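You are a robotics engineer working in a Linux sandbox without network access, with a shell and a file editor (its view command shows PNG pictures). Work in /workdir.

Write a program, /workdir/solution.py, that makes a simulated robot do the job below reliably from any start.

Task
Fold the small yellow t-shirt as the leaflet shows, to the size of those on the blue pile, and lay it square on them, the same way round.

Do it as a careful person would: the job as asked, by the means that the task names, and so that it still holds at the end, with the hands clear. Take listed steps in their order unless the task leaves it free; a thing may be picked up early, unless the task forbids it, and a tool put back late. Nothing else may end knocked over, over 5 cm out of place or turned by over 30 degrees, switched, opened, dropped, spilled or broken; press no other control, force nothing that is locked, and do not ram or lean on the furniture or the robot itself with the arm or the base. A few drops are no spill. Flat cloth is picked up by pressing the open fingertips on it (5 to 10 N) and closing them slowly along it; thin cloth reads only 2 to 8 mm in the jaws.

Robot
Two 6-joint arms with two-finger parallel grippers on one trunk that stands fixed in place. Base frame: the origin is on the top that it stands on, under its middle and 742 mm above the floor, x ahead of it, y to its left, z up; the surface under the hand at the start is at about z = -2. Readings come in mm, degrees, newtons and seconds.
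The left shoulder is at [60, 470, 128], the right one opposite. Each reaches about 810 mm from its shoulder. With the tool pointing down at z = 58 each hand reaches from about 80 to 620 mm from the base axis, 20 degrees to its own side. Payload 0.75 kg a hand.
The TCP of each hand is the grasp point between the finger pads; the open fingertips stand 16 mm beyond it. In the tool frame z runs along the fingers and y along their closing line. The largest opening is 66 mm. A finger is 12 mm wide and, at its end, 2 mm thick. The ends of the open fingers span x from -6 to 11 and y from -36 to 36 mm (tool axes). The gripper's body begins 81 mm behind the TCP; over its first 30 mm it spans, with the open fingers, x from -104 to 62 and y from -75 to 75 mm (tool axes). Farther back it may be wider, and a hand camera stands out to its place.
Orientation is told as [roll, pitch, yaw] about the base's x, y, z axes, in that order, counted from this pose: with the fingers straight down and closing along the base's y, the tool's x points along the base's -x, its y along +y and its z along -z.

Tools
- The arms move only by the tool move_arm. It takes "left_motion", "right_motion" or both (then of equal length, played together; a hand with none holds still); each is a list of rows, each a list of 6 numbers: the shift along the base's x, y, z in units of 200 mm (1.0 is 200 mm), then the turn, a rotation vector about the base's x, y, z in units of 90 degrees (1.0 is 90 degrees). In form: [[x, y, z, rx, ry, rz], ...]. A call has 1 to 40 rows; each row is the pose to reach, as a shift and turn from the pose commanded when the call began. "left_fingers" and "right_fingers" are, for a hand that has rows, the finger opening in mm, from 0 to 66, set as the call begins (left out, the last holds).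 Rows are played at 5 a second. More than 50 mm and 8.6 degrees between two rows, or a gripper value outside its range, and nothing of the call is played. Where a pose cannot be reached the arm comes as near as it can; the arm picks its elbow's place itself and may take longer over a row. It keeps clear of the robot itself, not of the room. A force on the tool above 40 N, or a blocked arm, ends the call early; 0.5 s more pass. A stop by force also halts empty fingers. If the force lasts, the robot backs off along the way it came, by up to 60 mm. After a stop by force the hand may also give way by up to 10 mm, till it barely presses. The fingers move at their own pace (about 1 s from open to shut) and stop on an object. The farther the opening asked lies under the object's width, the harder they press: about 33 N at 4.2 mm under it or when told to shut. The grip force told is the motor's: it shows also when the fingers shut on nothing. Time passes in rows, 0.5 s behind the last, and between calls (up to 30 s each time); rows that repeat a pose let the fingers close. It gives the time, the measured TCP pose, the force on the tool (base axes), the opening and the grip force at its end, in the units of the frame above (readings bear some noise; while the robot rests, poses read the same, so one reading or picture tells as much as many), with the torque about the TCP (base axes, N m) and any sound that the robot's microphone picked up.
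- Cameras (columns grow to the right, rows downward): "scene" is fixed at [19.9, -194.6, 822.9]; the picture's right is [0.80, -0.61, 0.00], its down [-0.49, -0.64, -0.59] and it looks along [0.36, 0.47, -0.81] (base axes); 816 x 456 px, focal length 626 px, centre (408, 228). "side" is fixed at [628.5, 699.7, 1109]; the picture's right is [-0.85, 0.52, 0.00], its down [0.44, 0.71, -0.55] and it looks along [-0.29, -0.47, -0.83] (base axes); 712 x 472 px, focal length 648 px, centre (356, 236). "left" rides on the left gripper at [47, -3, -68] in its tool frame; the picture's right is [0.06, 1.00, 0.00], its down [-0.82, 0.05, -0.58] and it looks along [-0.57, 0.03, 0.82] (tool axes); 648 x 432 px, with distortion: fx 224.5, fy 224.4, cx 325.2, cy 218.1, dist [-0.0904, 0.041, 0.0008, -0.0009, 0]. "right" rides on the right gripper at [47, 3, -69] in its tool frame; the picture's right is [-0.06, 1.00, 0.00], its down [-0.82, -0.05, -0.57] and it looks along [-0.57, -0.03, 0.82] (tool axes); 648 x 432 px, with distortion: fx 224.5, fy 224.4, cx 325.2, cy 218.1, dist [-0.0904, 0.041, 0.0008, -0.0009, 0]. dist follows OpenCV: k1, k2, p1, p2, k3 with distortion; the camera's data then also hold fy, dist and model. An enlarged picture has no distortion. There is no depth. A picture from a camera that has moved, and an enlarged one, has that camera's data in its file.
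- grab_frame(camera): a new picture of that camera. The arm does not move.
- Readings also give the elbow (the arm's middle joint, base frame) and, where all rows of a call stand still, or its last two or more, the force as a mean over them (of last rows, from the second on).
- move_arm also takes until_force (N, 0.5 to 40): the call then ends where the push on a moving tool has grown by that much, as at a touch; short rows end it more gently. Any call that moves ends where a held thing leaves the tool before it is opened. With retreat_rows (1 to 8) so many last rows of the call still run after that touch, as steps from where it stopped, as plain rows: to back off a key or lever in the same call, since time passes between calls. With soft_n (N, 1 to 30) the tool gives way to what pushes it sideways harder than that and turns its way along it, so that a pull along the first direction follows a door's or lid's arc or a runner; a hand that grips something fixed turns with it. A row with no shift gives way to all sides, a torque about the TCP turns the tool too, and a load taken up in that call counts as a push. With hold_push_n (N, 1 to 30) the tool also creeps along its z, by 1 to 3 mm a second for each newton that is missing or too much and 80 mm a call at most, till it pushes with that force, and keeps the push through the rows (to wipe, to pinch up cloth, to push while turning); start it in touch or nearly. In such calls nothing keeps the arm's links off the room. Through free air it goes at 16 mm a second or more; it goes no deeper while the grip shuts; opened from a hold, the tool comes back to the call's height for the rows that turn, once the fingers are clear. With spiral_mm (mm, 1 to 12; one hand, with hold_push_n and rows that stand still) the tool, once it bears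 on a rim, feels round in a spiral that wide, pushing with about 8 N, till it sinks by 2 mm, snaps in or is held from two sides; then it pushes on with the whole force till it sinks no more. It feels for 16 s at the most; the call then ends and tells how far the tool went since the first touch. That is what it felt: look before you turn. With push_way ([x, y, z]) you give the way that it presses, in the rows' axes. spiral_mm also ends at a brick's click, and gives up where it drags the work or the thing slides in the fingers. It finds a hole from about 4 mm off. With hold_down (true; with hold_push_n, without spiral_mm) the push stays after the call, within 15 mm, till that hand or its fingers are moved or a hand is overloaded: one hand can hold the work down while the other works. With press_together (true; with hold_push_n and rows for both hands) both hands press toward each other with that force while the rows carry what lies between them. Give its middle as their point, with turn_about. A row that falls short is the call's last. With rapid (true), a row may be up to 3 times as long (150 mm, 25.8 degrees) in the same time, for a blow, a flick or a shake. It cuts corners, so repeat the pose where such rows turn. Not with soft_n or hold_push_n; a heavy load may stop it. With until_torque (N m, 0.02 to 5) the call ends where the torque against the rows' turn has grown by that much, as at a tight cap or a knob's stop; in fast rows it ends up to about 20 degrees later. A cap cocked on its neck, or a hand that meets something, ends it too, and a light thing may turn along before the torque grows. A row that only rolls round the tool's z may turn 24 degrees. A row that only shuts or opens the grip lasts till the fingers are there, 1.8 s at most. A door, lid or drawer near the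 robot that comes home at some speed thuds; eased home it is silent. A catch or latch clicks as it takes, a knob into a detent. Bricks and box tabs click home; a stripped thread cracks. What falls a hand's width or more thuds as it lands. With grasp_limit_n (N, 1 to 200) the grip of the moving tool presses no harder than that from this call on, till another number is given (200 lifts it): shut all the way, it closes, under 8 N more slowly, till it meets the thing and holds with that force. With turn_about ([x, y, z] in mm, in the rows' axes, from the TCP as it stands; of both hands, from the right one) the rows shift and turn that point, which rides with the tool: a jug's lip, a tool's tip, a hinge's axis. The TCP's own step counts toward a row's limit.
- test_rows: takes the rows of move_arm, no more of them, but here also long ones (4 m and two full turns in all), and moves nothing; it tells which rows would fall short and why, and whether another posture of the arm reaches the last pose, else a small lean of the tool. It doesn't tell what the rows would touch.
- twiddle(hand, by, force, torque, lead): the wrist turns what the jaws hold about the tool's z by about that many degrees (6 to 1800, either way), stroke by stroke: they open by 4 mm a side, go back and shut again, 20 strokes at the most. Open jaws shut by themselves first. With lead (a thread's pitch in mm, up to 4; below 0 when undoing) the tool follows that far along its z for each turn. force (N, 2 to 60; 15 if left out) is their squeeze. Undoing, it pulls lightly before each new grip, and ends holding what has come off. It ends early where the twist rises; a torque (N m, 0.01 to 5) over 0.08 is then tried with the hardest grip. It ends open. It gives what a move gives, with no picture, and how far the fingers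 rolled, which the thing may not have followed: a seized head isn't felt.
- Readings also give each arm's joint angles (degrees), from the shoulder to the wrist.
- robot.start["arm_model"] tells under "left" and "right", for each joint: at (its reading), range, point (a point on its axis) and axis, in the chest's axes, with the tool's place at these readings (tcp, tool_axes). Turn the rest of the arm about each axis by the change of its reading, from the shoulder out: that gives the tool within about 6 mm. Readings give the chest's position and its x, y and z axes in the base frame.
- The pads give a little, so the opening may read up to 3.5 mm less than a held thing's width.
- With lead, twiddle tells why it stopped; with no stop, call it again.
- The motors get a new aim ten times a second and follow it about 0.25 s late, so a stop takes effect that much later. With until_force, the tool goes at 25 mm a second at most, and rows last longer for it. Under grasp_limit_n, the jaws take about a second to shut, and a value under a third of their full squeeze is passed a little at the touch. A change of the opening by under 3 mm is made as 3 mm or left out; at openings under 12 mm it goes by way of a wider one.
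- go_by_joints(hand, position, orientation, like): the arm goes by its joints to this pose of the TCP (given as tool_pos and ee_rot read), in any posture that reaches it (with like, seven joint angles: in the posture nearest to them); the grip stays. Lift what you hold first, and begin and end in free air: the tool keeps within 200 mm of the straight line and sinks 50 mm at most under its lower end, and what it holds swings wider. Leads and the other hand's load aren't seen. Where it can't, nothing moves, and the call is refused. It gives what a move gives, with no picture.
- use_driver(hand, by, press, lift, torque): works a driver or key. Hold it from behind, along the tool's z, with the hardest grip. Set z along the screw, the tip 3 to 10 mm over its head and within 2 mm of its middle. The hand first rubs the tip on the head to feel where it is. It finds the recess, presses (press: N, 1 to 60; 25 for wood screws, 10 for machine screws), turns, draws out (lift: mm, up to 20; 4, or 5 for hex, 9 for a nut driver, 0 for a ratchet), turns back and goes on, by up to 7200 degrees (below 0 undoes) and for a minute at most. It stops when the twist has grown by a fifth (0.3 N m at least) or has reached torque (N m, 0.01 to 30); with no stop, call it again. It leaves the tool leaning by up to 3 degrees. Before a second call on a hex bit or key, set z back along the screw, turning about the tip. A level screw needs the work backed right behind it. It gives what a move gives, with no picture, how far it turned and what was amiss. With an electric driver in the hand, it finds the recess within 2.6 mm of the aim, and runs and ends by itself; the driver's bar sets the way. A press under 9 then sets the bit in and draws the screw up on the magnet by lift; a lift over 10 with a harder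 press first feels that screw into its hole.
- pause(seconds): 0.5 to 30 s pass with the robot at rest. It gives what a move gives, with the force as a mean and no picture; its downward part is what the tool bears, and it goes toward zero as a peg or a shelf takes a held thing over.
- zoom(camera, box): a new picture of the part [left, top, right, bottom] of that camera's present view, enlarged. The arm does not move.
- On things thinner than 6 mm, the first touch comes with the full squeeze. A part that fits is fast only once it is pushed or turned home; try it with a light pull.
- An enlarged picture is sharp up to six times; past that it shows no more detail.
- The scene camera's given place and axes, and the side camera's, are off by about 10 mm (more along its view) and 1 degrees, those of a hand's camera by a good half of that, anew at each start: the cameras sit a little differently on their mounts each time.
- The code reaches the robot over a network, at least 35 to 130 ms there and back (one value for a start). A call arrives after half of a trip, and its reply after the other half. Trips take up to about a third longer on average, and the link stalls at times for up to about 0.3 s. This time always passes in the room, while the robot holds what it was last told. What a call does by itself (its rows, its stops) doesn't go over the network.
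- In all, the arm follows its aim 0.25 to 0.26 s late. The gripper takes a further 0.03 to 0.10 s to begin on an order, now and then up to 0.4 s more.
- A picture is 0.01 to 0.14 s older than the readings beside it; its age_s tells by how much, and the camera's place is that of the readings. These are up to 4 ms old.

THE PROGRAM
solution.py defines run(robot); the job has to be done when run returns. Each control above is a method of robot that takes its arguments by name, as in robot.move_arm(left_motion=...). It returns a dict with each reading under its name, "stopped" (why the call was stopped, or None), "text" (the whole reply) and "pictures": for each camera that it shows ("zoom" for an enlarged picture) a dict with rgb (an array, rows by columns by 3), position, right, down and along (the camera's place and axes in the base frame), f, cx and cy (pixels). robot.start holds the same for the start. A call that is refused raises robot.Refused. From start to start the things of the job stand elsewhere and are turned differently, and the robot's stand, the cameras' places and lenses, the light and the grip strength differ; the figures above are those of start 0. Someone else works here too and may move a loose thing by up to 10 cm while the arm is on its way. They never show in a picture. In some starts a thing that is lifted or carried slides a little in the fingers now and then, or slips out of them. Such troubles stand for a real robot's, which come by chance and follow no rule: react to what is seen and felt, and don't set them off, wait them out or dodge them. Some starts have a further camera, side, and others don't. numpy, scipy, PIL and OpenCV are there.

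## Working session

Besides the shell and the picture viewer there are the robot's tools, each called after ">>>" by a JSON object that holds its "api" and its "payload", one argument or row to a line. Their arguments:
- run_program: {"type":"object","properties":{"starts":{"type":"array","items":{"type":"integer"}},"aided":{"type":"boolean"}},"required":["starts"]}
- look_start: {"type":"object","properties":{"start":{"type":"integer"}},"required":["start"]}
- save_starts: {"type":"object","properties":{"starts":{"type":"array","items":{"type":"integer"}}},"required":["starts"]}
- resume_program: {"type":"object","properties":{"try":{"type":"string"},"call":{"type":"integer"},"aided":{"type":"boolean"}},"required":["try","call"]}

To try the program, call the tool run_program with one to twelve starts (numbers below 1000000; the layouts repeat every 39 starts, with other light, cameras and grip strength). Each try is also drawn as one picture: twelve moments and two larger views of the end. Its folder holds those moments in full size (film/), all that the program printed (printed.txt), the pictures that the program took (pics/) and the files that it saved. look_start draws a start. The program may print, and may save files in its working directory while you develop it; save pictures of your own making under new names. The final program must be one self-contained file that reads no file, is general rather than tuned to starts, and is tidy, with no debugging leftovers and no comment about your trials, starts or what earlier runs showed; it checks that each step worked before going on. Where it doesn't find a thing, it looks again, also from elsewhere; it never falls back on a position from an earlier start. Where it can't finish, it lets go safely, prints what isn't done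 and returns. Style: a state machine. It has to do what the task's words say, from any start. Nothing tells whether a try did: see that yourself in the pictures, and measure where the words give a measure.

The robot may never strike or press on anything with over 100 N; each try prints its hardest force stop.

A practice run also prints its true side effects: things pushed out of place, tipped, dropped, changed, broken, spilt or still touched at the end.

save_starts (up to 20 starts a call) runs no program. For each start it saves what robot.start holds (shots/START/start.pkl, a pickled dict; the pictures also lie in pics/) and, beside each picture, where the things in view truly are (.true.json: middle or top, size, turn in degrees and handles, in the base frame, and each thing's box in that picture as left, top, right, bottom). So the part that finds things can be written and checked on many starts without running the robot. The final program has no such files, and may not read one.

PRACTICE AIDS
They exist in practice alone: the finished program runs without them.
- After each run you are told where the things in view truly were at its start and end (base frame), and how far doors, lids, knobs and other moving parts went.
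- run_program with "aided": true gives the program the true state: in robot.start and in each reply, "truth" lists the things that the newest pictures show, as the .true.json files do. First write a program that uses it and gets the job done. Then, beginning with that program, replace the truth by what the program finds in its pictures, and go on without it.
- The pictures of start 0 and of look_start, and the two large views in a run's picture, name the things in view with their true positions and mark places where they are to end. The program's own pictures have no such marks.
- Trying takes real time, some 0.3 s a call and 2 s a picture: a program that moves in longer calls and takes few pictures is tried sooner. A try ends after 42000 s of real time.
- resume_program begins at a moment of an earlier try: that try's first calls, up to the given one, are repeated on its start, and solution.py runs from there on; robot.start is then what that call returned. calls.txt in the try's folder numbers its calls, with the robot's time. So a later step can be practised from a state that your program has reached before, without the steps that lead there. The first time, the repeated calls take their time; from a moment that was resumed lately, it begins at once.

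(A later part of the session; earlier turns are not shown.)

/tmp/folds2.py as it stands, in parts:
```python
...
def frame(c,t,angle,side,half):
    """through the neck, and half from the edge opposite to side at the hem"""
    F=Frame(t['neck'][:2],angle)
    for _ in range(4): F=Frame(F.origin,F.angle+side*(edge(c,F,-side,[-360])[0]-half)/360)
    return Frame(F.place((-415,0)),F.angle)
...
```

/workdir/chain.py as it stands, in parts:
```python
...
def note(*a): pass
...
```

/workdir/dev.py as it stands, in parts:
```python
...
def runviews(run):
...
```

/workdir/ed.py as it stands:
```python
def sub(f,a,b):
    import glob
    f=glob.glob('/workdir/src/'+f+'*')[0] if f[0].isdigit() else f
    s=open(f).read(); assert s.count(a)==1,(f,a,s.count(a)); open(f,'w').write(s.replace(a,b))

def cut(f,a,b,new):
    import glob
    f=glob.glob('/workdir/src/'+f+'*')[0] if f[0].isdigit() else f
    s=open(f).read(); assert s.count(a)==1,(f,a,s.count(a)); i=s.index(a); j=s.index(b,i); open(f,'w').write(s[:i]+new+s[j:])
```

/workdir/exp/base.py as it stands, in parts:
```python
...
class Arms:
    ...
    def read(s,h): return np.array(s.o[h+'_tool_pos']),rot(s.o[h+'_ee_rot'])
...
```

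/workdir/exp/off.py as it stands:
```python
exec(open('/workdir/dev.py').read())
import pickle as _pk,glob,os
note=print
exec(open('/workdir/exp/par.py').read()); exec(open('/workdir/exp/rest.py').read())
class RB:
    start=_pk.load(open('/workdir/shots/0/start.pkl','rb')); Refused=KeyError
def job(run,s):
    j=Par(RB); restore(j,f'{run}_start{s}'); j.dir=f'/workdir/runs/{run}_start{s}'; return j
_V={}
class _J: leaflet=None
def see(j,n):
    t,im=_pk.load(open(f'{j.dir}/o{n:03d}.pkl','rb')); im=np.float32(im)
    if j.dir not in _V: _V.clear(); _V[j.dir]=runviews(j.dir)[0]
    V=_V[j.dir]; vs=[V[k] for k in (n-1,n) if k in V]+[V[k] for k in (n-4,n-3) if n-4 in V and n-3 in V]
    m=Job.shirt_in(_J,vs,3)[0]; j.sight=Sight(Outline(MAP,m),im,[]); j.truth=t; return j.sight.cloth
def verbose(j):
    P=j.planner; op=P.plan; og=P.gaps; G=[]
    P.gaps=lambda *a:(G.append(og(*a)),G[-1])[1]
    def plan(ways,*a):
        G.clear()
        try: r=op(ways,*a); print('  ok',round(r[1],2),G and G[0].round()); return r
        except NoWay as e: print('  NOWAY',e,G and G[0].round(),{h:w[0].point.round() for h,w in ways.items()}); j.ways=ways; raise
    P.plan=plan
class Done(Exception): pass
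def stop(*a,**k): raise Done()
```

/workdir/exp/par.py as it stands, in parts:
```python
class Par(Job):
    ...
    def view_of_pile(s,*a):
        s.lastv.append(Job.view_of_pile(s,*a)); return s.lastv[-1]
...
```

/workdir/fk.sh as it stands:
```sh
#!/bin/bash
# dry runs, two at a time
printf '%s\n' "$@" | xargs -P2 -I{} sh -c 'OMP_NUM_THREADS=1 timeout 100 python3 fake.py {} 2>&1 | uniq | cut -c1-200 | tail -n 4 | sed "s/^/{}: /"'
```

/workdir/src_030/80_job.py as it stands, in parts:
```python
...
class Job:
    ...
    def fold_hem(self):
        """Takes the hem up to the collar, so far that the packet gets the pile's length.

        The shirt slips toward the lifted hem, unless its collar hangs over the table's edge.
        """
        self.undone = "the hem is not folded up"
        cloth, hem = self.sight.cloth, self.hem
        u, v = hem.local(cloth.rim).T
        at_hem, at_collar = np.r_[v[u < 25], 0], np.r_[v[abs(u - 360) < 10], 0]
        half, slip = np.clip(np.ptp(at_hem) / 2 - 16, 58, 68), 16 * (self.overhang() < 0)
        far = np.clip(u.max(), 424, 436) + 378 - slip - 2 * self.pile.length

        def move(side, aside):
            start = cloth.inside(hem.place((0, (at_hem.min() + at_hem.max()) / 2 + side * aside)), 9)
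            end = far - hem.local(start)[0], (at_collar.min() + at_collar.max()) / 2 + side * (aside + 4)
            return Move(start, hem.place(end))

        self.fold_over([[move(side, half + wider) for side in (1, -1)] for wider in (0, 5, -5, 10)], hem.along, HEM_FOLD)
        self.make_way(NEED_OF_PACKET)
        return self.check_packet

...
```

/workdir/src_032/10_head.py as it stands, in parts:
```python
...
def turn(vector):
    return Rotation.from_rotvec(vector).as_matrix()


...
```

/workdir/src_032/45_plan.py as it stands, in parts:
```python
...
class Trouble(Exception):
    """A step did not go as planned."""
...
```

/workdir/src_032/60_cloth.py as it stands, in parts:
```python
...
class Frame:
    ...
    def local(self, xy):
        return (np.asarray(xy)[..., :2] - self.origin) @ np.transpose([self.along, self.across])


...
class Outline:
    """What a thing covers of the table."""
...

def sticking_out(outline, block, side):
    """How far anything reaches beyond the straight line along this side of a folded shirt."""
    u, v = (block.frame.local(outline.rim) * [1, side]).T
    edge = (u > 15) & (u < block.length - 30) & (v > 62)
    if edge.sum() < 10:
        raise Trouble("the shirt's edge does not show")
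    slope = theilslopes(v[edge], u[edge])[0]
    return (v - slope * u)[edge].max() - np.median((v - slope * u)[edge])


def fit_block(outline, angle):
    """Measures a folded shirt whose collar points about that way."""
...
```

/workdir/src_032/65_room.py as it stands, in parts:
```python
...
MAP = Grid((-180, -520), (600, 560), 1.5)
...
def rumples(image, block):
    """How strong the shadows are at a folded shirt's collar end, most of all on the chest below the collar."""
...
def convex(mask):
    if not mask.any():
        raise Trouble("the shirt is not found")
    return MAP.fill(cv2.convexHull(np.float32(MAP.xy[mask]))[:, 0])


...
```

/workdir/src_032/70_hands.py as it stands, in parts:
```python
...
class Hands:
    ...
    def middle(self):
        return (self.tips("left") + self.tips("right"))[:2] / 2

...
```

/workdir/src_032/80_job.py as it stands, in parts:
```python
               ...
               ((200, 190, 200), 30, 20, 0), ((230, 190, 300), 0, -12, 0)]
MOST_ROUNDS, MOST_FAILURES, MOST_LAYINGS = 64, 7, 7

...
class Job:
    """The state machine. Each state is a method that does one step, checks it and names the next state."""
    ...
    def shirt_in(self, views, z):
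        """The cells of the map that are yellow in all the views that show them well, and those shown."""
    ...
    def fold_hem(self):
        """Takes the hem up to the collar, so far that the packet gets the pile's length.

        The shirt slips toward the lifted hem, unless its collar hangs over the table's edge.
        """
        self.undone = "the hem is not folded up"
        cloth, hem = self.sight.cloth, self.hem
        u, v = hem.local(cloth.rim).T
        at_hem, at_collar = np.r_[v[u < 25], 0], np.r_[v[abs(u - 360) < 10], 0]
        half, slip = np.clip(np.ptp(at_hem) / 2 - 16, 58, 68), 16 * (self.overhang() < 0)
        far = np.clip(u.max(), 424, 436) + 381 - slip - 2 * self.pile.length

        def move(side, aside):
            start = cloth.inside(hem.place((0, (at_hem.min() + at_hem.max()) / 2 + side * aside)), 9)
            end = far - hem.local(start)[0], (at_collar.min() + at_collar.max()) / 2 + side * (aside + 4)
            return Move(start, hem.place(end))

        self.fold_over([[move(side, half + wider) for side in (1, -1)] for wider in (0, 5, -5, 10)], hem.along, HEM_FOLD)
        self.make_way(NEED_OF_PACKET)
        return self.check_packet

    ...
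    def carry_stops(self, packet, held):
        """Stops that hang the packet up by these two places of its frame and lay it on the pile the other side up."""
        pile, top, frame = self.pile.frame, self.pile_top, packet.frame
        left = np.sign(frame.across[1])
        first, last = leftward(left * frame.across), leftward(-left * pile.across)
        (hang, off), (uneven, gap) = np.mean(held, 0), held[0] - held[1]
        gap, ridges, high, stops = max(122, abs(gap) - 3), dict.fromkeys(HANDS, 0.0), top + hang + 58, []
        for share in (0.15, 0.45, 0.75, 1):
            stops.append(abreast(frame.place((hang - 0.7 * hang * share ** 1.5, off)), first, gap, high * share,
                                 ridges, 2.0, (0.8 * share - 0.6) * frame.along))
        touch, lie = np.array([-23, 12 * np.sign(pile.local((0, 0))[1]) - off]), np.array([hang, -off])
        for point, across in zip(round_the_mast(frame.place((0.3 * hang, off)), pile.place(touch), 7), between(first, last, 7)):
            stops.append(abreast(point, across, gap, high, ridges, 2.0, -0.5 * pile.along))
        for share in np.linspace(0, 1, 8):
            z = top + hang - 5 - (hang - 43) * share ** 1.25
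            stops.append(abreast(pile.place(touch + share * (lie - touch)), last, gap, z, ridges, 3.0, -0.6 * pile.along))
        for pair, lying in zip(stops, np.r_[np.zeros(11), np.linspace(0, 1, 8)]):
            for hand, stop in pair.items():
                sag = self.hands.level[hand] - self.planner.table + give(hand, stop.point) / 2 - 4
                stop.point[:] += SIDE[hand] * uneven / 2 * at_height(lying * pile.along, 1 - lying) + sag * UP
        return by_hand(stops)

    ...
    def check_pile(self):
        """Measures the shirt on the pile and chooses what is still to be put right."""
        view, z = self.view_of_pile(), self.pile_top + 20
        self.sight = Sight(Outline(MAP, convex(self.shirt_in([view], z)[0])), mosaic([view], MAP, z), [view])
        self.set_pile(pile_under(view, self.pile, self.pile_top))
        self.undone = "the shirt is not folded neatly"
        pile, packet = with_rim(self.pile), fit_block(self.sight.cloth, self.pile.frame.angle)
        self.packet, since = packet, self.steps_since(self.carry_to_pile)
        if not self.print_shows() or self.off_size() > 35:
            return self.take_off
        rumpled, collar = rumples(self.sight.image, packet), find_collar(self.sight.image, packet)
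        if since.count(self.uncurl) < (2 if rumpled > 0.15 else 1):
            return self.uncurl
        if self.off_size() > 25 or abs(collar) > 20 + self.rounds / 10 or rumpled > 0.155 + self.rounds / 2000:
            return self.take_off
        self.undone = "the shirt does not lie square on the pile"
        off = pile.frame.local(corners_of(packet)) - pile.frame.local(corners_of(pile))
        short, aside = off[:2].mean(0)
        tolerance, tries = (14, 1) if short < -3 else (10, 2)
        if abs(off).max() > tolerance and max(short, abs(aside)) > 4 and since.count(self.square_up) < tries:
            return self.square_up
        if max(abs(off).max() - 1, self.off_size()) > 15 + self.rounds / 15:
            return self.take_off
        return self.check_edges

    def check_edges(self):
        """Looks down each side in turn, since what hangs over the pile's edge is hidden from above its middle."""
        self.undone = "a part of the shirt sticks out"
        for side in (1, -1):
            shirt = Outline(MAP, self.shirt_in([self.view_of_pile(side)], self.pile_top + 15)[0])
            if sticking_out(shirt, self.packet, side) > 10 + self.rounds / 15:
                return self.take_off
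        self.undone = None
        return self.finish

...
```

```bash
cd /workdir; cat dev.py | head -60; cat exp/rest.py; tail -25 runs/032_start1745/printed.txt; cat /tmp/land3.py; cat mk.sh; cat exp/e17.py exp/e16.py
```

```text
import glob,pickle,json,sys,time
for _f in sorted(glob.glob('/workdir/src/[0-9]*.py')): exec(compile(open(_f).read(),_f,'exec'))
from geo import loadpic
from mont import mont
np.set_printoptions(precision=1,suppress=True,linewidth=220)
def oldviews(run):
    L=pickle.load(open(run+'/log.pkl','rb')); fs=sorted(f for f in glob.glob(run+'/pics/*.png') if '/000' not in f); V=[];k=0
    for l in L:
        if l[0]=='move': o=l[1]
        elif l[0]=='pic':
            k+=1
            if l[1] in HANDS: V.append(View(l[1],loadpic(fs[k-1]),o))
    return V
def runviews(run):
    "all hand views of a run: {call number: View}, calibration, truth"
    L=pickle.load(open(run+'/log.pkl','rb')); cal=pickle.load(open(run+'/cal.pkl','rb')); V={}
    for n,(name,kw,o) in enumerate(L,1):
        if name=='move_arm': last=o
        elif name=='grab_frame' and kw['camera'] in HANDS:
            h=kw['camera']; v=View(h,{**o['pictures'][h],'rgb':cv2.imread(f'{run}/c{n:03d}_{h}.png')[...,::-1]},last); v.correct(cal[0][h]); v.clear=~grown(cal[2][h],4); v.white=cal[1][h]; V[n]=v
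    from tr import truth
    return V,cal,truth(int(run.split('start')[-1].split('_')[0])%39)
import re as _re
def restore(s,run):
    d='/workdir/runs/'+run; cal=_pk.load(open(d+'/cal.pkl','rb')); s.arms.errors,s.hands.white,s.hands.fingers=cal[:3]
    t=[l for l in open(d+'/notes.txt') if l.startswith('places')][-1].replace('np.float64','').replace('None','0 0 0'); x=[float(v) for v in _re.findall(r'-?\d+\.?\d*',t[t.index('level'):])]
    s.hands.level=dict(left=x[0],right=x[1]); s.planner.table=(x[0]+x[1])/2
    s.pile=Block(Frame(np.array(x[2:4])-x[5]/2*heading(x[4]*DEG),x[4]*DEG),*x[5:9]); s.pile_top=x[9]; s.planner.things['pile']=pile_box(s.pile,s.pile_top+5)
    s.set_leaflet(Frame(x[10:12],x[12]*DEG) if x[10] else None); s.far_edge=Frame((600 if x[10] else 450,0),0.); s.choose_places()
    for h in HANDS:
        p,A=s.arms.command[h]; s.arms.doubt[h]=5.
The shirt lies folded on the pile.
exec(open('/workdir/exp/off.py').read())
import re
np.set_printoptions(precision=1,suppress=True,linewidth=220)
rows=[]
for run in sys.argv[1:]:
  for d in sorted(glob.glob(f'runs/{run}_*')):
    if not os.path.exists(d+'/cal.pkl'): continue
    L=pickle.load(open(d+'/log.pkl','rb')); e=pickle.load(open(d+'/cal.pkl','rb'))[0]; n=0; a=None
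    def tr(n,k):
        for nm,kw,o in L[:n][::-1]:
            for t in o.get('truth') or []:
                if k in t['name'] and (k!='blue' or t['centre'][2]>17): return t
    for l in open(d+'/notes.txt'):
        if l[0]=='#': n=int(l.split()[0][1:])
        if l.startswith('BLOCK packet') and 'carry' in l: a=n; pk=l
        if l.startswith('TROUBLE'): a=None
        if l.startswith('BLOCK laid') and a:
            b,y=tr(n,'blue'),tr(n,'yellow'); F=Frame(b['centre'][:2],np.radians(b['yaw']+90)); top=b['foot_top_z'][1]
            O=[o for nm,kw,o in L[a:n] if nm=='move_arm' and all(o[h+'_gripper_width']<13 for h in HANDS)]
            W=np.array([[o[h+'_gripper_width'] for h in HANDS] for o in O]); G=np.array([[o[h+'_finger_force'] for h in HANDS] for o in O])
            P=np.array([[forward(h,inverse(h,*read_pose(o,h))+e[h][:6])[0] for h in HANDS] for o in O]); T=np.concatenate([F.local(P),P[...,2:]-top],-1)
            hi=np.where(T[:,:,2].mean(1)>100)[0][-1]; v=[float(x) for x in re.findall(r'-?\d+\.?\d*',l)]
            H=np.array(y['own_corners']); H=np.c_[F.local(H),H[:,2]-top]; far=int(T[hi,1,1]>T[hi,0,1]); near=1-far
            tilt=(T[hi,far,2]-T[hi,near,2]); un=T[-1,far,0]-T[-1,near,0]
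            rows.append(dict(id='%s/%s L%2d'%(run,d[14:],int(d[14:])%39),W=W,G=G,H=H,v=v,tilt=tilt,un=un,tv=T[hi,:,1].mean()-T[-1,:,1].mean(),tu=T[hi,:,0].mean(),reach=[norm(P[hi,k,:2]-SHOULDER[HANDS[k]][:2]) for k in (far,near)])); a=None
for r in sorted(rows,key=lambda r:r['W'][-1].min())[:22]: print(r['id'],r['W'][0],r['W'][-1],r['G'][0].round(),'hem',np.int_(r['H'][:2]).tolist())
print('bad hems'); 
for r in rows:
    if r['H'][:2,0].min()<45 or r['H'][:,2].min()<-3: print(r['id'],r['W'][0],r['W'][-1],r['G'][0].round(),np.int_(r['H']).tolist(),r['v'][:7])
R=[r for r in rows if abs(r['v'][1])<32 and r['id']>'026']; X=np.array([[1,r['tilt'],r['un'],r['tv'],r['reach'][0]-r['reach'][1]] for r in R]); print(len(R),X.mean(0),X.std(0))
for k in (1,2):
    Y=np.array([r['v'][k] for r in R]); c=np.linalg.lstsq(X,Y,rcond=None)[0]; print(['%.3f'%x for x in c],['%.3f'%x for x in np.sqrt(np.diag(np.linalg.inv(X.T@X)))*(Y-X@c).std()],Y.mean(),Y.std(),(Y-X@c).std())
print(sorted((int(r['tu']),int(r['v'][0]),r['id'][-2:]) for r in R))
#!/bin/sh
cat src/[0-9]*.py exp/par.py exp/rest.py exp/$1.py exp/devjob.py exp/devtail.py > solution.py
class Dev(Par):
    CAP=300
    def assess(s):
        if s.arms.reply['time']>s.CAP: s.look(); return s.finish
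        return Par.assess(s)
    def carry_to_pile(s):
        old=s.hands.settle; k=[]
        def settle(*a):
            old(*a); k.append(0)
            for c in ['scene']+['side']*('side' in s.robot.start['pictures']): s.robot.grab_frame(camera=c)
        s.hands.settle=settle
        try: return Par.carry_to_pile(s)
        finally: s.hands.settle=old
    def take_off(s): return None
    def finish(s): return None
class Dev(Par):
    CAP=300
    def assess(s):
        if s.arms.reply['time']>s.CAP: s.look(); return s.finish
        return Par.assess(s)
    def take_off(s): return None
    def finish(s): return None
```

```bash
cd /workdir; cat > /tmp/edge.py <<'E'
exec(open('/workdir/exp/off.py').read())
import re
ims=[]
for d in sorted(glob.glob('runs/03[012]_*')):
    if not os.path.exists(d+'/cal.pkl'): continue
    txt=open(d+'/notes.txt').read()
    if 'check_edges' not in txt: continue
    print(d); print(txt[txt.rindex('BLOCK laid'):][:400])
    break
E
python3 /tmp/edge.py; grep -l check_edges runs/03[012]_*/notes.txt | wc -l; tail -12 runs/032_start1745/notes.txt; cat exp/devjob.py | head -60
```

```text
runs/031_start1678
BLOCK laid [1 1] -1.9 [217 175   4   5] collar 20 [ 109 -243    0] [ 107 -246    4] [ 106 -257    1] [39] check_edges
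#186 299.6s/2230 rows 6 l:[274 423 262] F[ 3.3 -0.3  0.5] w66.0/0 r:[ 101 -151  344] F[ 0.3 -2.6 -2.8] w65.7/0 
#187 pic right
#188 302.9s/2233 rows 12 l:[274 423 262] F[2.7 0.1 3. ] w66.0/0 r:[ 141 -277  294] F[0.4 2.8 0.6] w65.7/0 
#189 pic right
BLOCK edges [(2, 'r', 98), (1, 'r
11
#205 298.5s/2164 rows 1 l:[233 178  54] F[ 0.6 -0.7  2.2] w3.2/33 
#206 299.5s/2176 rows 1 l:[233 178  53] F[ 0.4 -1.8  1.6] w16.0/0 
#207 301.1s/2194 rows 5 l:[274 183  93] F[-1.1  0.3 -2.8] w40.0/0 
#208 302.8s/2199 rows 5 l:[148 190 332] F[-0.5  0.5 -1.1] w66.0/0 r:[ 278 -418  265] F[2.2 0.8 1.4] w66.0/0 
#209 pic left
  truth own [[222, 292, -5], [54, 214, 41], [161, 238, 59], [139, 200, 45]] neck [50.0, 208.0, 42.0] open 0.27 top 77.0 {}
BLOCK laid [-2 -2] -1.1 [219 191   2  10] collar -8 [145 186 180] [145 181 177] [146 189 175] [53] check_edges
#210 305.1s/2202 rows 6 l:[153 105 340] F[-0.9  3.8 -3.8] w66.0/0 r:[ 278 -418  265] F[1.3 0.4 0.6] w66.0/0 
#211 pic left
#212 306.6s/2204 rows 3 l:[165 265 340] F[ 1.3 -1.6  1.9] w66.0/0 r:[ 279 -418  264] F[2.3 0.1 1.4] w66.0/0 
#213 pic left
BLOCK edges [(2, 'l', 78), (7, 'l', -73)] rumple 0.085 finish

class DevLog(Dev):
    def show(s,im):
        n=s.robot.n; cv2.imwrite(f'o{n:03d}.png',np.uint8(np.clip(im[::-1,::-1,::-1]*210,0,255))[30:470,40:-60]); keep(f'o{n:03d}',(s.robot.shirt(),np.float16(im)))
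    def look(s,*a):
        c=Dev.look(s,*a); s.show(s.sight.image); return c
    def choose_places(s):
        Dev.choose_places(s); note('places',{k:(v[0].frame.origin,round(v[0].frame.angle/DEG),round(v[0].cost,1)) for k,v in s.places.items()},'level',s.hands.level,'pile',s.pile.frame.place((s.pile.length/2,0)),round(s.pile.frame.angle/DEG),np.array([*s.pile[1:],s.pile_top]),'leaflet',s.leaflet and (s.leaflet.origin,round(s.leaflet.angle/DEG)))
        keep('cal',(s.arms.errors,s.hands.white,s.hands.fingers,None))
    def assess(s):
        n=Dev.assess(s); h,l=find_hem(s.sight.cloth); note('ROUND',s.rounds,'area',int(s.sight.cloth.area),'like',round(l,2),'len',h and h.local(s.sight.cloth.rim).max(0),'print',h and s.hem and s.print_shows(),'->',n.__name__); return n
    def recover(s,state,t):
        note('TROUBLE',state.__name__,t,_tb.format_exc().split('\n')[3:-2:2] if isinstance(t,NoWay) else ''); return Dev.recover(s,state,t)
def run(robot): DevLog(robot).run()
```

```bash
cd /workdir; python3 - <<'E'
import cv2,numpy as np,glob
d='runs/032_start1745'
ims=[cv2.imread(f'{d}/c{n}_left.png') for n in (209,211,213)]
ims=[cv2.resize(i[20:300,130:520],None,fx=1.7,fy=1.7,interpolation=cv2.INTER_CUBIC) for i in ims]
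f=cv2.imread(sorted(glob.glob(d+'/film/*.png'))[-1]); print(f.shape)
f=cv2.resize(f,(ims[0].shape[1],ims[0].shape[0]))
cv2.imwrite('v/a.png',np.vstack([np.hstack(ims[:2]),np.hstack([ims[2],f])]))
E
```

```text
(400, 640, 3)
```

View /workdir/v/a.png

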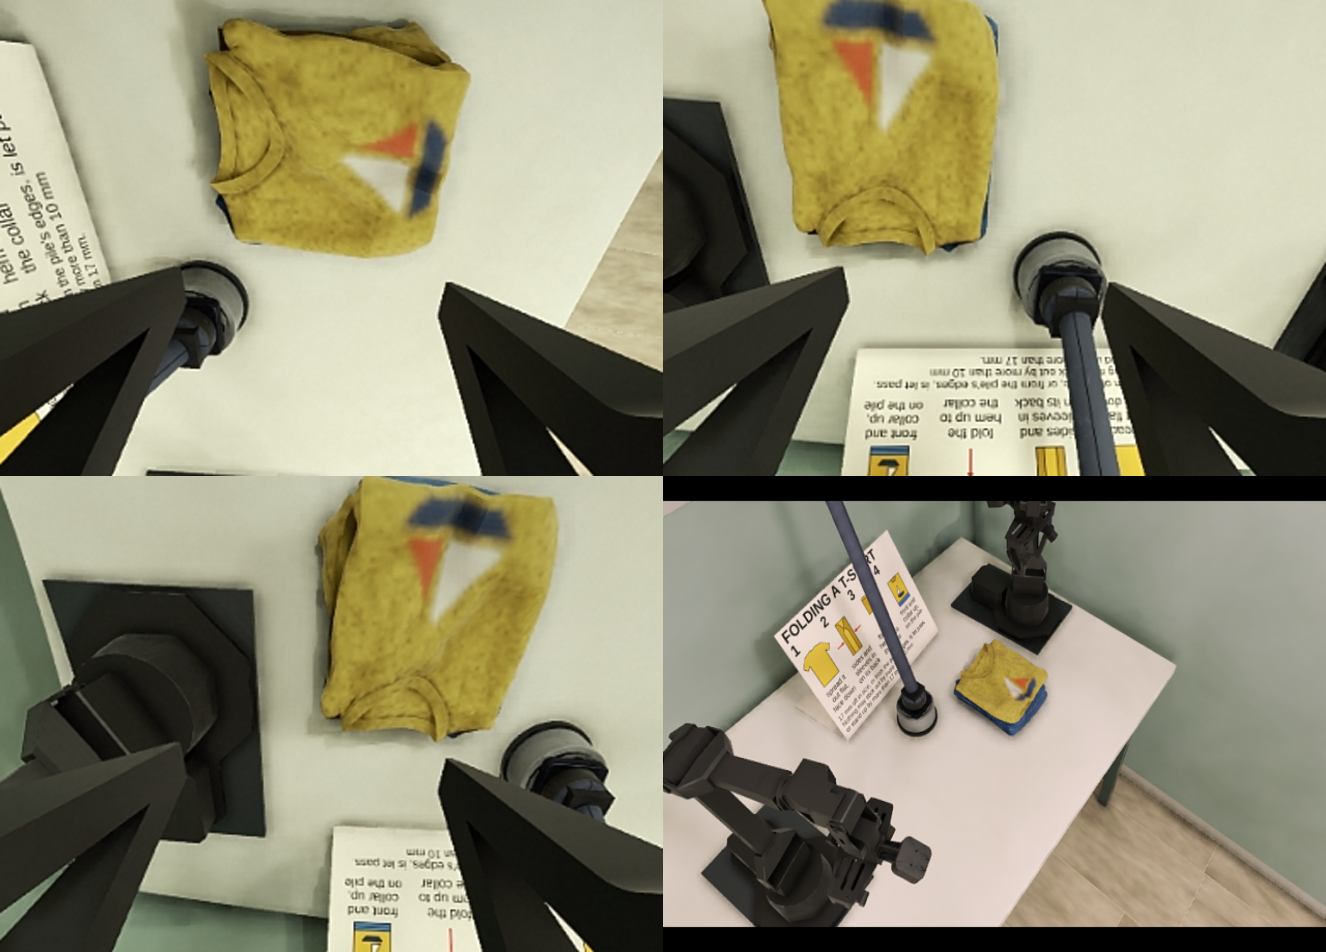

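```bash
cd /workdir; cat > /tmp/edge.py <<'E'
exec(open('/workdir/exp/off.py').read())
import re
np.set_printoptions(precision=0,suppress=True,linewidth=220)
for run in sys.argv[1:]:
  for d in sorted(glob.glob(f'runs/{run}_*')):
    if not os.path.exists(d+'/cal.pkl'): continue
    txt=open(d+'/notes.txt').read()
    if 'BLOCK edges' not in txt: continue
    j=job(run,int(d[14:])); V=runviews(d)[0]; ks=list(V)[-3:]; z=j.pile_top+20
    m=V[ks[0]]; cl=Outline(MAP,convex(Job.shirt_in(_J,[m],z)[0])); pk=fit_block(cl,j.pile.frame.angle)
    O=[Outline(MAP,Job.shirt_in(_J,[V[k]],j.pile_top+15)[0]) for k in ks]
    print(d,[pk.frame.local(V[k].position)[1].round() for k in ks],txt[txt.rindex('truth own'):].split('\n')[0][10:90])
    for side,near in ((1,1),(-1,2)):
        def prof(o):
            u,v=(pk.frame.local(o.rim)*[1,side]).T
            return np.array([v[abs(u-a)<6].max(initial=0) for a in range(20,190,12)])
        print('   ',side,'near-mid',prof(O[near])-prof(O[0]),'near-far',prof(O[near])-prof(O[3-near]))
E
python3 /tmp/edge.py 031 032
```

```text
runs/031_start1678 [np.float64(-28.0), np.float64(99.0), np.float64(-9.0)] [[203, -210, 56], [199, -281, 45], [115, -187, 53], [95, -217, 45]] neck [199.0,
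    1 near-mid [-1. -1. -1. -1. -3. -3. -3. -4. -3. -3. -3. -1. -2. -1.  0.] near-far [-1. -1. -1. -1. -3. -3. -3. -4. -3. -4. -3. -1. -2. -3. -1.]
    -1 near-mid [ 0.  0.  1.  0. -1.  0. -0. -0.  0.  0. -0.  0. -0.  0.  0.] near-far [-10. -10.  -9.  -9.  -9.  -9.  -8.  -6.  -6.  -6.  -5.  -4.  -2.  -1.  -1.]
runs/031_start1680 [np.float64(-87.0), np.float64(37.0), np.float64(-92.0)] [[399, -69, 47], [409, -152, 46], [319, -112, 59], [279, -39, 46]] neck [415.0, 
    1 near-mid [-3. -3. -3.  1.  1.  2.  3.  4.  4.  4.  3.  2.  2.  1.  1.] near-far [-1. -1. -1.  3.  3.  3.  4.  5.  5.  5.  5.  4.  4.  4.  3.]
    -1 near-mid [2. 1. 1. 1. 1. 1. 0. 0. 1. 0. 0. 1. 1. 1. 0.] near-far [2. 3. 3. 3. 4. 4. 3. 3. 3. 3. 3. 5. 4. 3. 2.]
runs/031_start1692 [np.float64(-56.0), np.float64(58.0), np.float64(-93.0)] [[379, -198, 47], [330, -282, 48], [299, -173, 62], [305, -125, 47]] neck [358.0
    1 near-mid [-1. -0.  1.  2.  1.  1.  1.  0.  0.  1.  1.  2.  0. -1.  0.] near-far [-2. -2.  1.  2.  1.  1.  0.  0.  1.  2.  3.  2.  0.  0.  0.]
    -1 near-mid [-1. -1. -1. -1. -2. -1. -1. -1. -0.  0.  0.  0.  0.  0.  0.] near-far [-4. -5. -5. -5. -6. -5. -5. -5. -5. -4. -3. -1.  1.  1.  1.]
runs/031_start1715 [np.float64(-51.0), np.float64(102.0), np.float64(-94.0)] [[259, -149, 47], [269, -174, 46], [223, -188, 44], [146, -177, 64]] neck [269.0
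    1 near-mid [-3. -2. -1. -0. -0.  0. -1.  0.  0.  1.  1.  0.  0. -1. -1.] near-far [-5. -4. -3. -1. -1. -1. -1.  0.  1.  1.  1.  1.  0. -0. -1.]
    -1 near-mid [1. 1. 1. 1. 1. 1. 0. 1. 1. 1. 0. 1. 1. 1. 1.] near-far [-2. -2. -3. -3. -3. -2. -3. -1. -3. -4. -4. -4. -4. -3. -3.]
runs/032_start1721 [np.float64(-65.0), np.float64(89.0), np.float64(-55.0)] [[112, -178, 55], [59, -304, 52], [-4, -196, 57], [-9, -194, 44]] neck [69.0, -2
    1 near-mid [-3. -3. -4. -1. -1. -0.  0.  1.  2.  3.  4.  4.  4.  4.  3.] near-far [-3. -3. -4. -2. -2. -1. -0.  0.  2.  3.  4.  4.  5.  4.  3.]
    -1 near-mid [ 1.  0.  1.  0.  0.  1.  1.  0.  0.  0.  0. -0. -1. -1. -1.] near-far [-7. -6. -5. -4. -3. -2. -2. -3. -3. -3. -4. -3. -3. -4.  3.]
runs/032_start1723 [np.float64(-57.0), np.float64(110.0), np.float64(-35.0)] [[163, -126, 46], [179, -189, 43], [63, -185, 39], [81, -120, 45]] neck [167.0, 
    1 near-mid [ -6.  -6. -10.  -6.  -1.   1.   4.   4.   4.   3.   3.   2.   1.   1.   0.] near-far [-6. -6. -9. -5. -1.  1.  4.  4.  4.  4.  3.  3.  2.  1.  0.]
    -1 near-mid [ 0. -0. -1. -1. -1. -1. -1. -0. -1. -0.  0.  0.  0. -1.  0.] near-far [-1.  2.  4.  3.  4.  4.  4.  4.  3.  3.  3.  2.  2.  1.  0.]
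runs/032_start1726 [np.float64(-50.0), np.float64(104.0), np.float64(-21.0)] [[151, -198, 62], [129, -261, 59], [20, -230, 44], [83, -170, 52]] neck [114.0, 
    1 near-mid [-4. -5. -4. -5. -5. -5. -4. -3. -3. -3. -1.  1.  2.  1. -0.] near-far [-2. -2. -2. -3. -3. -2. -2. -2. -1. -1.  1.  3.  4.  3.  2.]
    -1 near-mid [ 1.  1.  0.  1.  1.  1.  0.  0.  0.  0.  0. -1. -2. -1.  0.] near-far [ 0.  1.  2.  3.  3.  4.  5.  5.  5.  4.  4. -0. -4. -5. -3.]
runs/032_start1744 [np.float64(-52.0), np.float64(105.0), np.float64(-17.0)] [[184, -178, 51], [167, -230, 45], [110, -231, 56], [98, -206, 42]] neck [178.0,
    1 near-mid [-4.  1.  1.  2.  3.  3.  3.  3.  3.  3.  4.  4.  3.  4.  3.] near-far [-1.  1.  1.  3.  3.  4.  4.  3.  3.  4.  4.  4.  4.  4.  4.]
    -1 near-mid [ 2.  3.  1.  1.  1.  1.  1.  1.  1.  1.  1.  0.  1. -1. -1.] near-far [-3. -3. -3. -3. -3. -3. -3. -2. -3. -2. -1. -1. -1.  0.  2.]
runs/032_start1745 [np.float64(-47.0), np.float64(82.0), np.float64(-70.0)] [[222, 292, -5], [54, 214, 41], [161, 238, 59], [139, 200, 45]] neck [50.0, 208.
    1 near-mid [ 0.  0.  0. -1. -1. -1. -0. -1.  0.  1.  0.  0.  1.  0.  0.] near-far [3. 3. 1. 1. 1. 1. 2. 1. 3. 3. 3. 3. 4. 3. 2.]
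    -1 near-mid [6. 6. 3. 3. 3. 3. 3. 1. 1. 1. 1. 2. 0. 0. 1.] near-far [ 4. 15. 16. 15. 11.  9.  6.  0. -1. -1. -1. -1. -3. -3. -3.]
runs/032_start1779 [np.float64(-48.0), np.float64(80.0), np.float64(-17.0)] [[150, -171, 50], [137, -243, 52], [42, -199, 57], [71, -198, 45]] neck [133.0, 
    1 near-mid [-3. -2. -2. -2. -1. -1.  0.  1.  2.  2.  1.  0.  0.  0. -0.] near-far [-1. -1. -1. -1.  0.  1.  2.  3.  3.  2.  2.  0.  1.  1.  0.]
    -1 near-mid [ 2.  0. -0. -1. -0. -1. -1. -0. -1. -0. -0. -0. -1. -0.  0.] near-far [-2.  1.  3.  2.  3.  3.  3.  2.  2.  1.  2.  1.  2.  1.  3.]
runs/032_start1783 [np.float64(-53.0), np.float64(105.0), np.float64(-18.0)] [[187, -166, 41], [180, -244, 47], [78, -219, 50], [88, -201, 42]] neck [179.0, 
    1 near-mid [-0. -0. -1. -1. -3. -4. -3. -3. -1. -1. -1. -1. -2. -1. -1.] near-far [ 1.  1.  2.  0. -1. -3. -1. -1.  0.  0.  0.  0.  0.  0.  0.]
    -1 near-mid [ 3.  3.  0.  0.  0.  1.  0.  0.  0. -0. -1. -1. -1.  0.  0.] near-far [-4. -3. -3. -1. -1.  0.  0.  0.  1.  3.  1.  2.  3.  3.  3.]
```

```bash
cd /workdir; cat exp/par.py | sed -n 1,200p | grep -n "edges" -A8 | head -40; cat > /tmp/e.py <<'E'
from ed import sub, cut
sub('80',"+ 381 - slip","+ 378 - slip")
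sub('80',"np.array([-23, 12 *","np.array([-31, 12 *")
sub('80',"MOST_ROUNDS, MOST_FAILURES, MOST_LAYINGS = 64, 7, 7","MOST_ROUNDS, MOST_FAILURES, MOST_LAYINGS = 76, 7, 8")
sub('80','''        """Looks down each side in turn, since what hangs over the pile's edge is hidden from above its middle."""
        self.undone = "a part of the shirt sticks out"
        for side in (1, -1):
            shirt = Outline(MAP, self.shirt_in([self.view_of_pile(side)], self.pile_top + 15)[0])
            if sticking_out(shirt, self.packet, side) > 10 + self.rounds / 15:
                return self.take_off
''','''        """Looks down each side in turn. What hangs over the pile's edge shows from that side but not from the other."""
        self.undone = "a part of the shirt sticks out"
        shirts = {side: Outline(MAP, self.shirt_in([self.view_of_pile(side)], self.pile_top + 15)[0]) for side in (1, -1)}
        for side in shirts:
            near, far = (side_edge(shirts[way * side], self.packet, side) for way in (1, -1))
            if max(sticking_out(near), ndimage.median_filter(near - far, 5).max() + 1) > 10 + self.rounds / 15:
                return self.take_off
''')
sub('60','''def sticking_out(outline, block, side):
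    """How far anything reaches beyond the straight line along this side of a folded shirt."""
    u, v = (block.frame.local(outline.rim) * [1, side]).T
    edge = (u > 15) & (u < block.length - 30) & (v > 62)
    if edge.sum() < 10:
        raise Trouble("the shirt's edge does not show")
    slope = theilslopes(v[edge], u[edge])[0]
    return (v - slope * u)[edge].max() - np.median((v - slope * u)[edge])
''','''def side_edge(outline, block, side):
    """How far out a folded shirt's outline lies, at even steps along this side."""
    u, v = (block.frame.local(outline.rim) * [1, side]).T
    edge = np.array([v[abs(u - at) < 2].max(initial=0) for at in np.arange(17, block.length - 30, 3)])
    if np.median(edge) < 62:
        raise Trouble("the shirt's edge does not show")
    return np.maximum(edge, 70)


def sticking_out(edge):
    """How far anything reaches beyond the straight line along an edge."""
    level = edge - theilslopes(edge)[0] * np.arange(len(edge))
    return level.max() - np.median(level)
''')
E
PYTHONPATH=. python3 /tmp/e.py
cat > /tmp/edge.py <<'E'
exec(open('/workdir/exp/off.py').read())
for run in sys.argv[1:]:
  for d in sorted(glob.glob(f'runs/{run}_*')):
    if not os.path.exists(d+'/cal.pkl'): continue
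    txt=open(d+'/notes.txt').read()
    if 'BLOCK edges' not in txt: continue
    j=job(run,int(d[14:])); V=runviews(d)[0]; ks=list(V)[-3:]; z=j.pile_top+20
    m=V[ks[0]]; cl=Outline(MAP,convex(Job.shirt_in(_J,[m],z)[0])); pk=fit_block(cl,j.pile.frame.angle)
    O={s:Outline(MAP,Job.shirt_in(_J,[V[k]],j.pile_top+15)[0]) for s,k in zip((1,-1),ks[1:])}
    r=[]
    for side in O:
        near,far=(side_edge(O[w*side],pk,side) for w in (1,-1)); r.append((round(sticking_out(near)),round(ndimage.median_filter(near-far,5).max())))
    print(d,r,txt[txt.rindex('BLOCK edges'):].split('\n')[0])
E
python3 /tmp/edge.py 031 032
```

```text
31:    def check_edges(s):
32:        s.lastv=[]; n=Job.check_edges(s)
33:        note('BLOCK edges',[(round(sticking_out(Outline(MAP,s.shirt_in([v],s.pile_top+15)[0]),s.packet,k)),v.hand[0],int(s.pile.frame.local(v.position)[1])) for v,k in zip(s.lastv,(1,-1))],'rumple %.3f'%rumples(s.sight.image,s.packet),n.__name__); return n
34-    lastv=[]
35-    def view_of_pile(s,*a):
36-        s.lastv.append(Job.view_of_pile(s,*a)); return s.lastv[-1]
37-    def stereo(s):
38-        m=at_height(middle_of(s.pile),s.pile_top+20); h='left' if m[1]>0 else 'right'; k=0
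39-        g=s.sight.views[0].hand
40-        with contextlib.suppress(Trouble):
41-            for d in (at_height(-45*s.pile.frame.along,-110.),at_height(90*s.pile.frame.along,0.)):
runs/031_start1678 [(2, 0), (1, -1)] BLOCK edges [(2, 'r', 98), (1, 'r', -14)] rumple 0.102 finish
runs/031_start1680 [(3, 6), (3, 4)] BLOCK edges [(3, 'r', 35), (3, 'r', -93)] rumple 0.133 finish
runs/031_start1692 [(9, 3), (2, 1)] BLOCK edges [(10, 'r', 55), (3, 'r', -95)] rumple 0.118 finish
runs/031_start1715 [(1, 1), (2, -1)] BLOCK edges [(1, 'r', 99), (2, 'r', -97)] rumple 0.090 finish
runs/032_start1721 [(2, 5), (2, -1)] BLOCK edges [(2, 'r', 85), (3, 'r', -59)] rumple 0.142 finish
runs/032_start1723 [(2, 4), (2, 4)] BLOCK edges [(3, 'r', 106), (2, 'r', -39)] rumple 0.132 finish
runs/032_start1726 [(1, 4), (3, 5)] BLOCK edges [(1, 'r', 102), (3, 'r', -22)] rumple 0.143 finish
runs/032_start1744 [(1, 5), (2, 1)] BLOCK edges [(2, 'r', 103), (3, 'r', -18)] rumple 0.086 finish
runs/032_start1745 [(2, 4), (5, 16)] BLOCK edges [(2, 'l', 78), (7, 'l', -73)] rumple 0.085 finish
runs/032_start1779 [(2, 3), (1, 3)] BLOCK edges [(2, 'r', 78), (1, 'r', -19)] rumple 0.139 finish
runs/032_start1783 [(1, 1), (2, 3)] BLOCK edges [(1, 'r', 104), (2, 'r', -17)] rumple 0.123 finish
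```

```bash
cd /workdir; python3 - <<'E'
t=open('exp/par.py').read()
a=t.index("        note('BLOCK edges'"); b=t.index("\n",a)
t=t[:a]+"""        O={k:Outline(MAP,s.shirt_in([v],s.pile_top+15)[0]) for v,k in zip(s.lastv,(1,-1))}; E={k:[side_edge(O[w*k],s.packet,k) for w in (1,-1)] for k in O}
        note('BLOCK edges',[(round(sticking_out(a)),round(ndimage.median_filter(a-b,5).max())) for a,b in E.values()],[int(s.pile.frame.local(v.position)[1]) for v in s.lastv],'rumple %.3f'%rumples(s.sight.image,s.packet),n.__name__); return n"""+t[b:]
open('exp/par.py','w').write(t)
E
cat chain.py; time python3 chain.py all 2>&1 | tail -45
```

```text
# plans the chain spread..carry in each layout with drawn outlines, no pictures
import sys; _a=sys.argv[1:]; __name__='y'; exec(open('exp/lay.py').read()); import traceback as tb
def note(*a): pass
exec(open('exp/par.py').read()); Rot=Rotation
st=pickle.load(open('shots/0/start.pkl','rb')); sym=lambda T:np.r_[np.array(T),np.array(T)[::-1]*[1,-1]]
HF=np.array([(0,155),(245,155),(243,205),(318,252),(375,155),(425,50)]); H2=HALF_STRIP
class R:
    class Refused(Exception): pass
    start=st
    def __init__(s): s.o=dict(st,pictures={}); s.lim=0
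    def move_arm(s,**kw):
        o=s.o=dict(s.o); o['stopped']=None
        for h in HANDS:
            if h+'_motion' in kw:
                p0=np.array(o[h+'_tool_pos']); r0=Rot.from_euler('xyz',o[h+'_ee_rot'],degrees=True)
                for r in np.array(kw[h+'_motion'])[-1:]:
                    o[h+'_tool_pos']=list(p0+200*r[:3]); o[h+'_ee_rot']=list((Rot.from_rotvec(r[3:]*np.pi/2)*r0).as_euler('xyz',degrees=True))
                P=read_pose(o,h)[0]; o[h+'_ft_force']=[0,0,12*(P[2]<s.job.ground(h,P))]
                if h+'_fingers' in kw: o[h+'_gripper_width']=max(3,kw[h+'_fingers'])
        return o
Arms.pressed=lambda *a:None
class C(Par):
    def look(s,*a): s.sight=Sight(Outline(MAP,MAP.fill(s.f.place(s.shape))),None,None); return s.sight.cloth
    def snap(s): s.tools.append([s.arms.pose(h)[1] for h in HANDS])
    def pinch(s,p,o):
        r=Job.pinch(s,p,o); s.out+=' '+','.join('%s%d'%(h[0],wrap(2*(s.hands.ridge(h)-s.f.angle))/2/DEG) for h in p); return r
    def look_at_pile(s): pass
    def make_way(s,*a):
        r=Job.make_way(s,*a)
        if r: s.f=Frame(s.hem.origin+rng.normal(0,5,2),s.hem.angle+rng.normal(0,.03)); s.out+=' >(%d %d %d)'%(*s.f.origin,s.f.angle/DEG)
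        return r
    def fold_over(s,p,c,f):
        Job.fold_over(s,p,c,f)
        if f is HEM_FOLD: s.shape=sym([(195,87),(408,87),(425,50)])
        else: s.half[-np.sign(c@s.f.across)]=H2; s.shape=np.r_[s.half[1],s.half[-1][::-1]*[1,-1]]
def make(n):
    pile,leaf,l2,P,room=setup(n,500); r=R(); j=r.job=C(r); j.planner.things=P.things; j.pile,j.pile_top,j.leaflet=pile,35,l2; j.hands.level=dict.fromkeys(HANDS,0.); j.out=''; j.tools=[]
    j.far_edge=Frame((600 if leaf else 455,0),0); j.choose_places(); old=j.hands.plan_anew
    j.arms.play({h:[parked(h)] for h in HANDS}); return j
def one(n):
    global j
    global rng; rng=np.random.default_rng(n)
    if scene(n%39)[0] is None: return
    j=make(n%39); g=j.places['flat'][0].frame; j.hem=j.f=Frame(g.origin+rng.normal(0,6,2),g.angle+rng.normal(0,.03)); j.out='%.1f'%j.places['flat'][0].cost; t=time.time()
    try:
        j.shape=sym(HF); j.half={1:HF,-1:HF}; j.look(); j.hem=j.f; s=j.fold_side
        while s!=j.check_pile: s=s()
        pass
    except Trouble as e: j.out+=' !! %s %s'%(e,[f.name for f in tb.extract_tb(e.__traceback__)][1:])
    print(n,'%.0fs'%(time.time()-t),j.out,flush=True)
if _a:
    import multiprocessing as mp
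    ns=list(range(39)) if _a==['all'] else list(map(int,_a)); k=int(__import__('os').fork()>0)
    for n in ns[k::2]: one(n)
    if k: __import__('os').wait()
0 8s 4.5 r0,l0 >(467 155 196) r75,l0 >(426 163 175) r89,l89 >(501 136 175)
1 8s 0.4 r-15,l0 >(488 -8 181) r59,l0 >(464 86 166) r-89,l75 >(514 86 167)
3 8s 1.7 r0,l0 >(471 131 195) r60,l0 >(444 150 178) r-89,l-89 >(526 151 178)
2 9s 0.7 l0,r0 >(69 24 -18) r0,l29 >(70 -12 -13) l-89,r-89 >(11 8 -13)
5 9s 0.4 r14,l0 >(489 43 179) r74,l0 >(452 84 170) r89,l89 >(517 85 168)
4 9s 1.1 r29,l0 >(496 31 182) r74,l0 >(452 101 170) r-89,l-89 >(510 102 172)
7 9s 2.2 r14,l0 >(459 159 197) r59,l0 >(438 178 181) r75,l-89 >(507 181 182)
6 9s 0.4 l0,r0 >(492 6 182) r59,l0 >(464 130 173) r-89,l-89 >(515 123 171)
9 7s 1.8 r29,l-14 >(69 -35 -23) r0,l60 l75,r-89 >(7 54 -24)
8 8s 3.6 r0,l0 >(464 177 202) r59,l0 >(426 193 183) r-89,l-89 >(515 198 183)
11 9s 0.2 l-29,r0 >(487 -25 181) r45,l0 >(478 98 167) r75,l-89 >(501 98 167)
10 9s 0.4 l29,r0 >(495 16 178) r59,l0 >(467 98 174) r74,l89 >(505 102 173)
13 7s 1.5 r-15,l0 >(495 30 182) r59,l0 r89,l89 >(529 30 181)
12 9s 1.1 r29,l0 >(492 15 179) r59,l0 >(454 85 168) r-89,l-89 >(516 85 169)
15 8s 1.5 r-15,l0 >(476 112 192) r59,l0 >(449 129 176) r89,l89 >(517 133 175)
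14 9s 0.4 r14,l0 >(476 39 184) r75,l0 >(458 77 171) r-89,l-89 >(510 90 169)
17 8s 0.7 l0,r-14 >(63 18 0) r0,l30 >(66 -1 -1) l75,r-89 >(16 -13 0)
16 9s 0.7 l0,r0 >(78 9 -8) r0,l30 >(72 -8 -11) l89,r89 >(12 -7 -13)
19 8s 0.2 l-15,r0 >(493 -23 178) r60,l0 >(469 98 169) r-89,l-89 >(512 95 170)
18 8s 1.0 r-30,l0 >(493 26 182) r74,l0 >(459 105 175) r74,l89 >(521 108 177)
21 9s 0.4 r0,l0 >(496 15 180) r60,l0 >(447 70 165) r-89,l-74 >(516 73 166)
20 9s 0.4 r14,l0 >(500 0 181) r59,l0 >(442 70 164) r-89,l-74 >(512 69 164)
23 8s 0.4 r14,l0 >(484 -22 176) r74,l0 >(460 98 167) r-89,l75 >(513 92 166)
22 9s 0.8 r15,l0 >(488 69 179) r74,l0 >(447 87 164) r89,l89 >(500 73 166)
25 8s 0.8 r14,l0 >(483 21 180) r59,l0 >(466 78 169) r89,l74 >(516 77 169)
26 10s 1.1 r29,l0 >(501 21 181) r59,l0 >(448 55 168) r-89,l-74 >(517 56 169)
27 9s 1.2 r-15,l0 >(487 54 181) r74,l0 >(452 97 170) r-89,l-89 >(502 94 168)
28 9s 0.8 l30,r0 >(484 65 186) r59,l0 >(459 103 171) r89,l89 >(506 108 171)
29 7s 0.8 l0,r-15 >(68 -20 -10) r0,l45 l-89,r-89 >(13 -12 -9)
30 9s 1.0 l-15,r0 >(491 -10 182) r45,l0 >(474 72 167) r-89,l-89 >(511 73 168)
31 9s 5.3 r29,l0 >(451 198 201) r59,l0 >(413 203 183) r89,l89 >(505 196 185)
32 8s 1.1 r29,l0 >(488 1 176) r59,l0 >(464 122 168) r89,l74 >(507 95 168)
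33 9s 0.4 r14,l0 >(495 -28 182) r44,l0 >(449 47 160) r-89,l-74 >(507 42 159)
34 9s 1.8 l0,r0 >(62 -30 -20) r0,l59 >(72 -44 -15) l75,r-89 >(6 -19 -9)
35 9s 0.8 r-15,l0 >(498 25 181) r59,l0 >(449 94 172) r89,l89 >(516 91 169)
36 9s 0.4 r0,l0 >(485 74 184) r74,l0 >(453 94 168) r-89,l-89 >(511 97 168)
37 9s 0.7 r45,l0 >(89 28 -21) r0,l-14 >(62 -19 -15) l-89,r-89 >(21 4 -13)
38 10s 1.0 r-14,l0 >(497 41 183) r60,l0 >(448 74 168) r-89,l-74 >(519 80 170)
real	3m39.383s
user	6m35.261s
sys	0m6.811s
```

```bash
cd /workdir; ./mk.sh e16; timeout 500 ./fk.sh 5 2>&1 | tail -5; cp -r src src_033; ./mk.sh e16; python3 -c "import ast;ast.parse(open('solution.py').read())"
```

```text
5: Not done: the shirt is not folded neatly
5: Not done: the leaflet is not back in its place
5: 5 5 time 223
```

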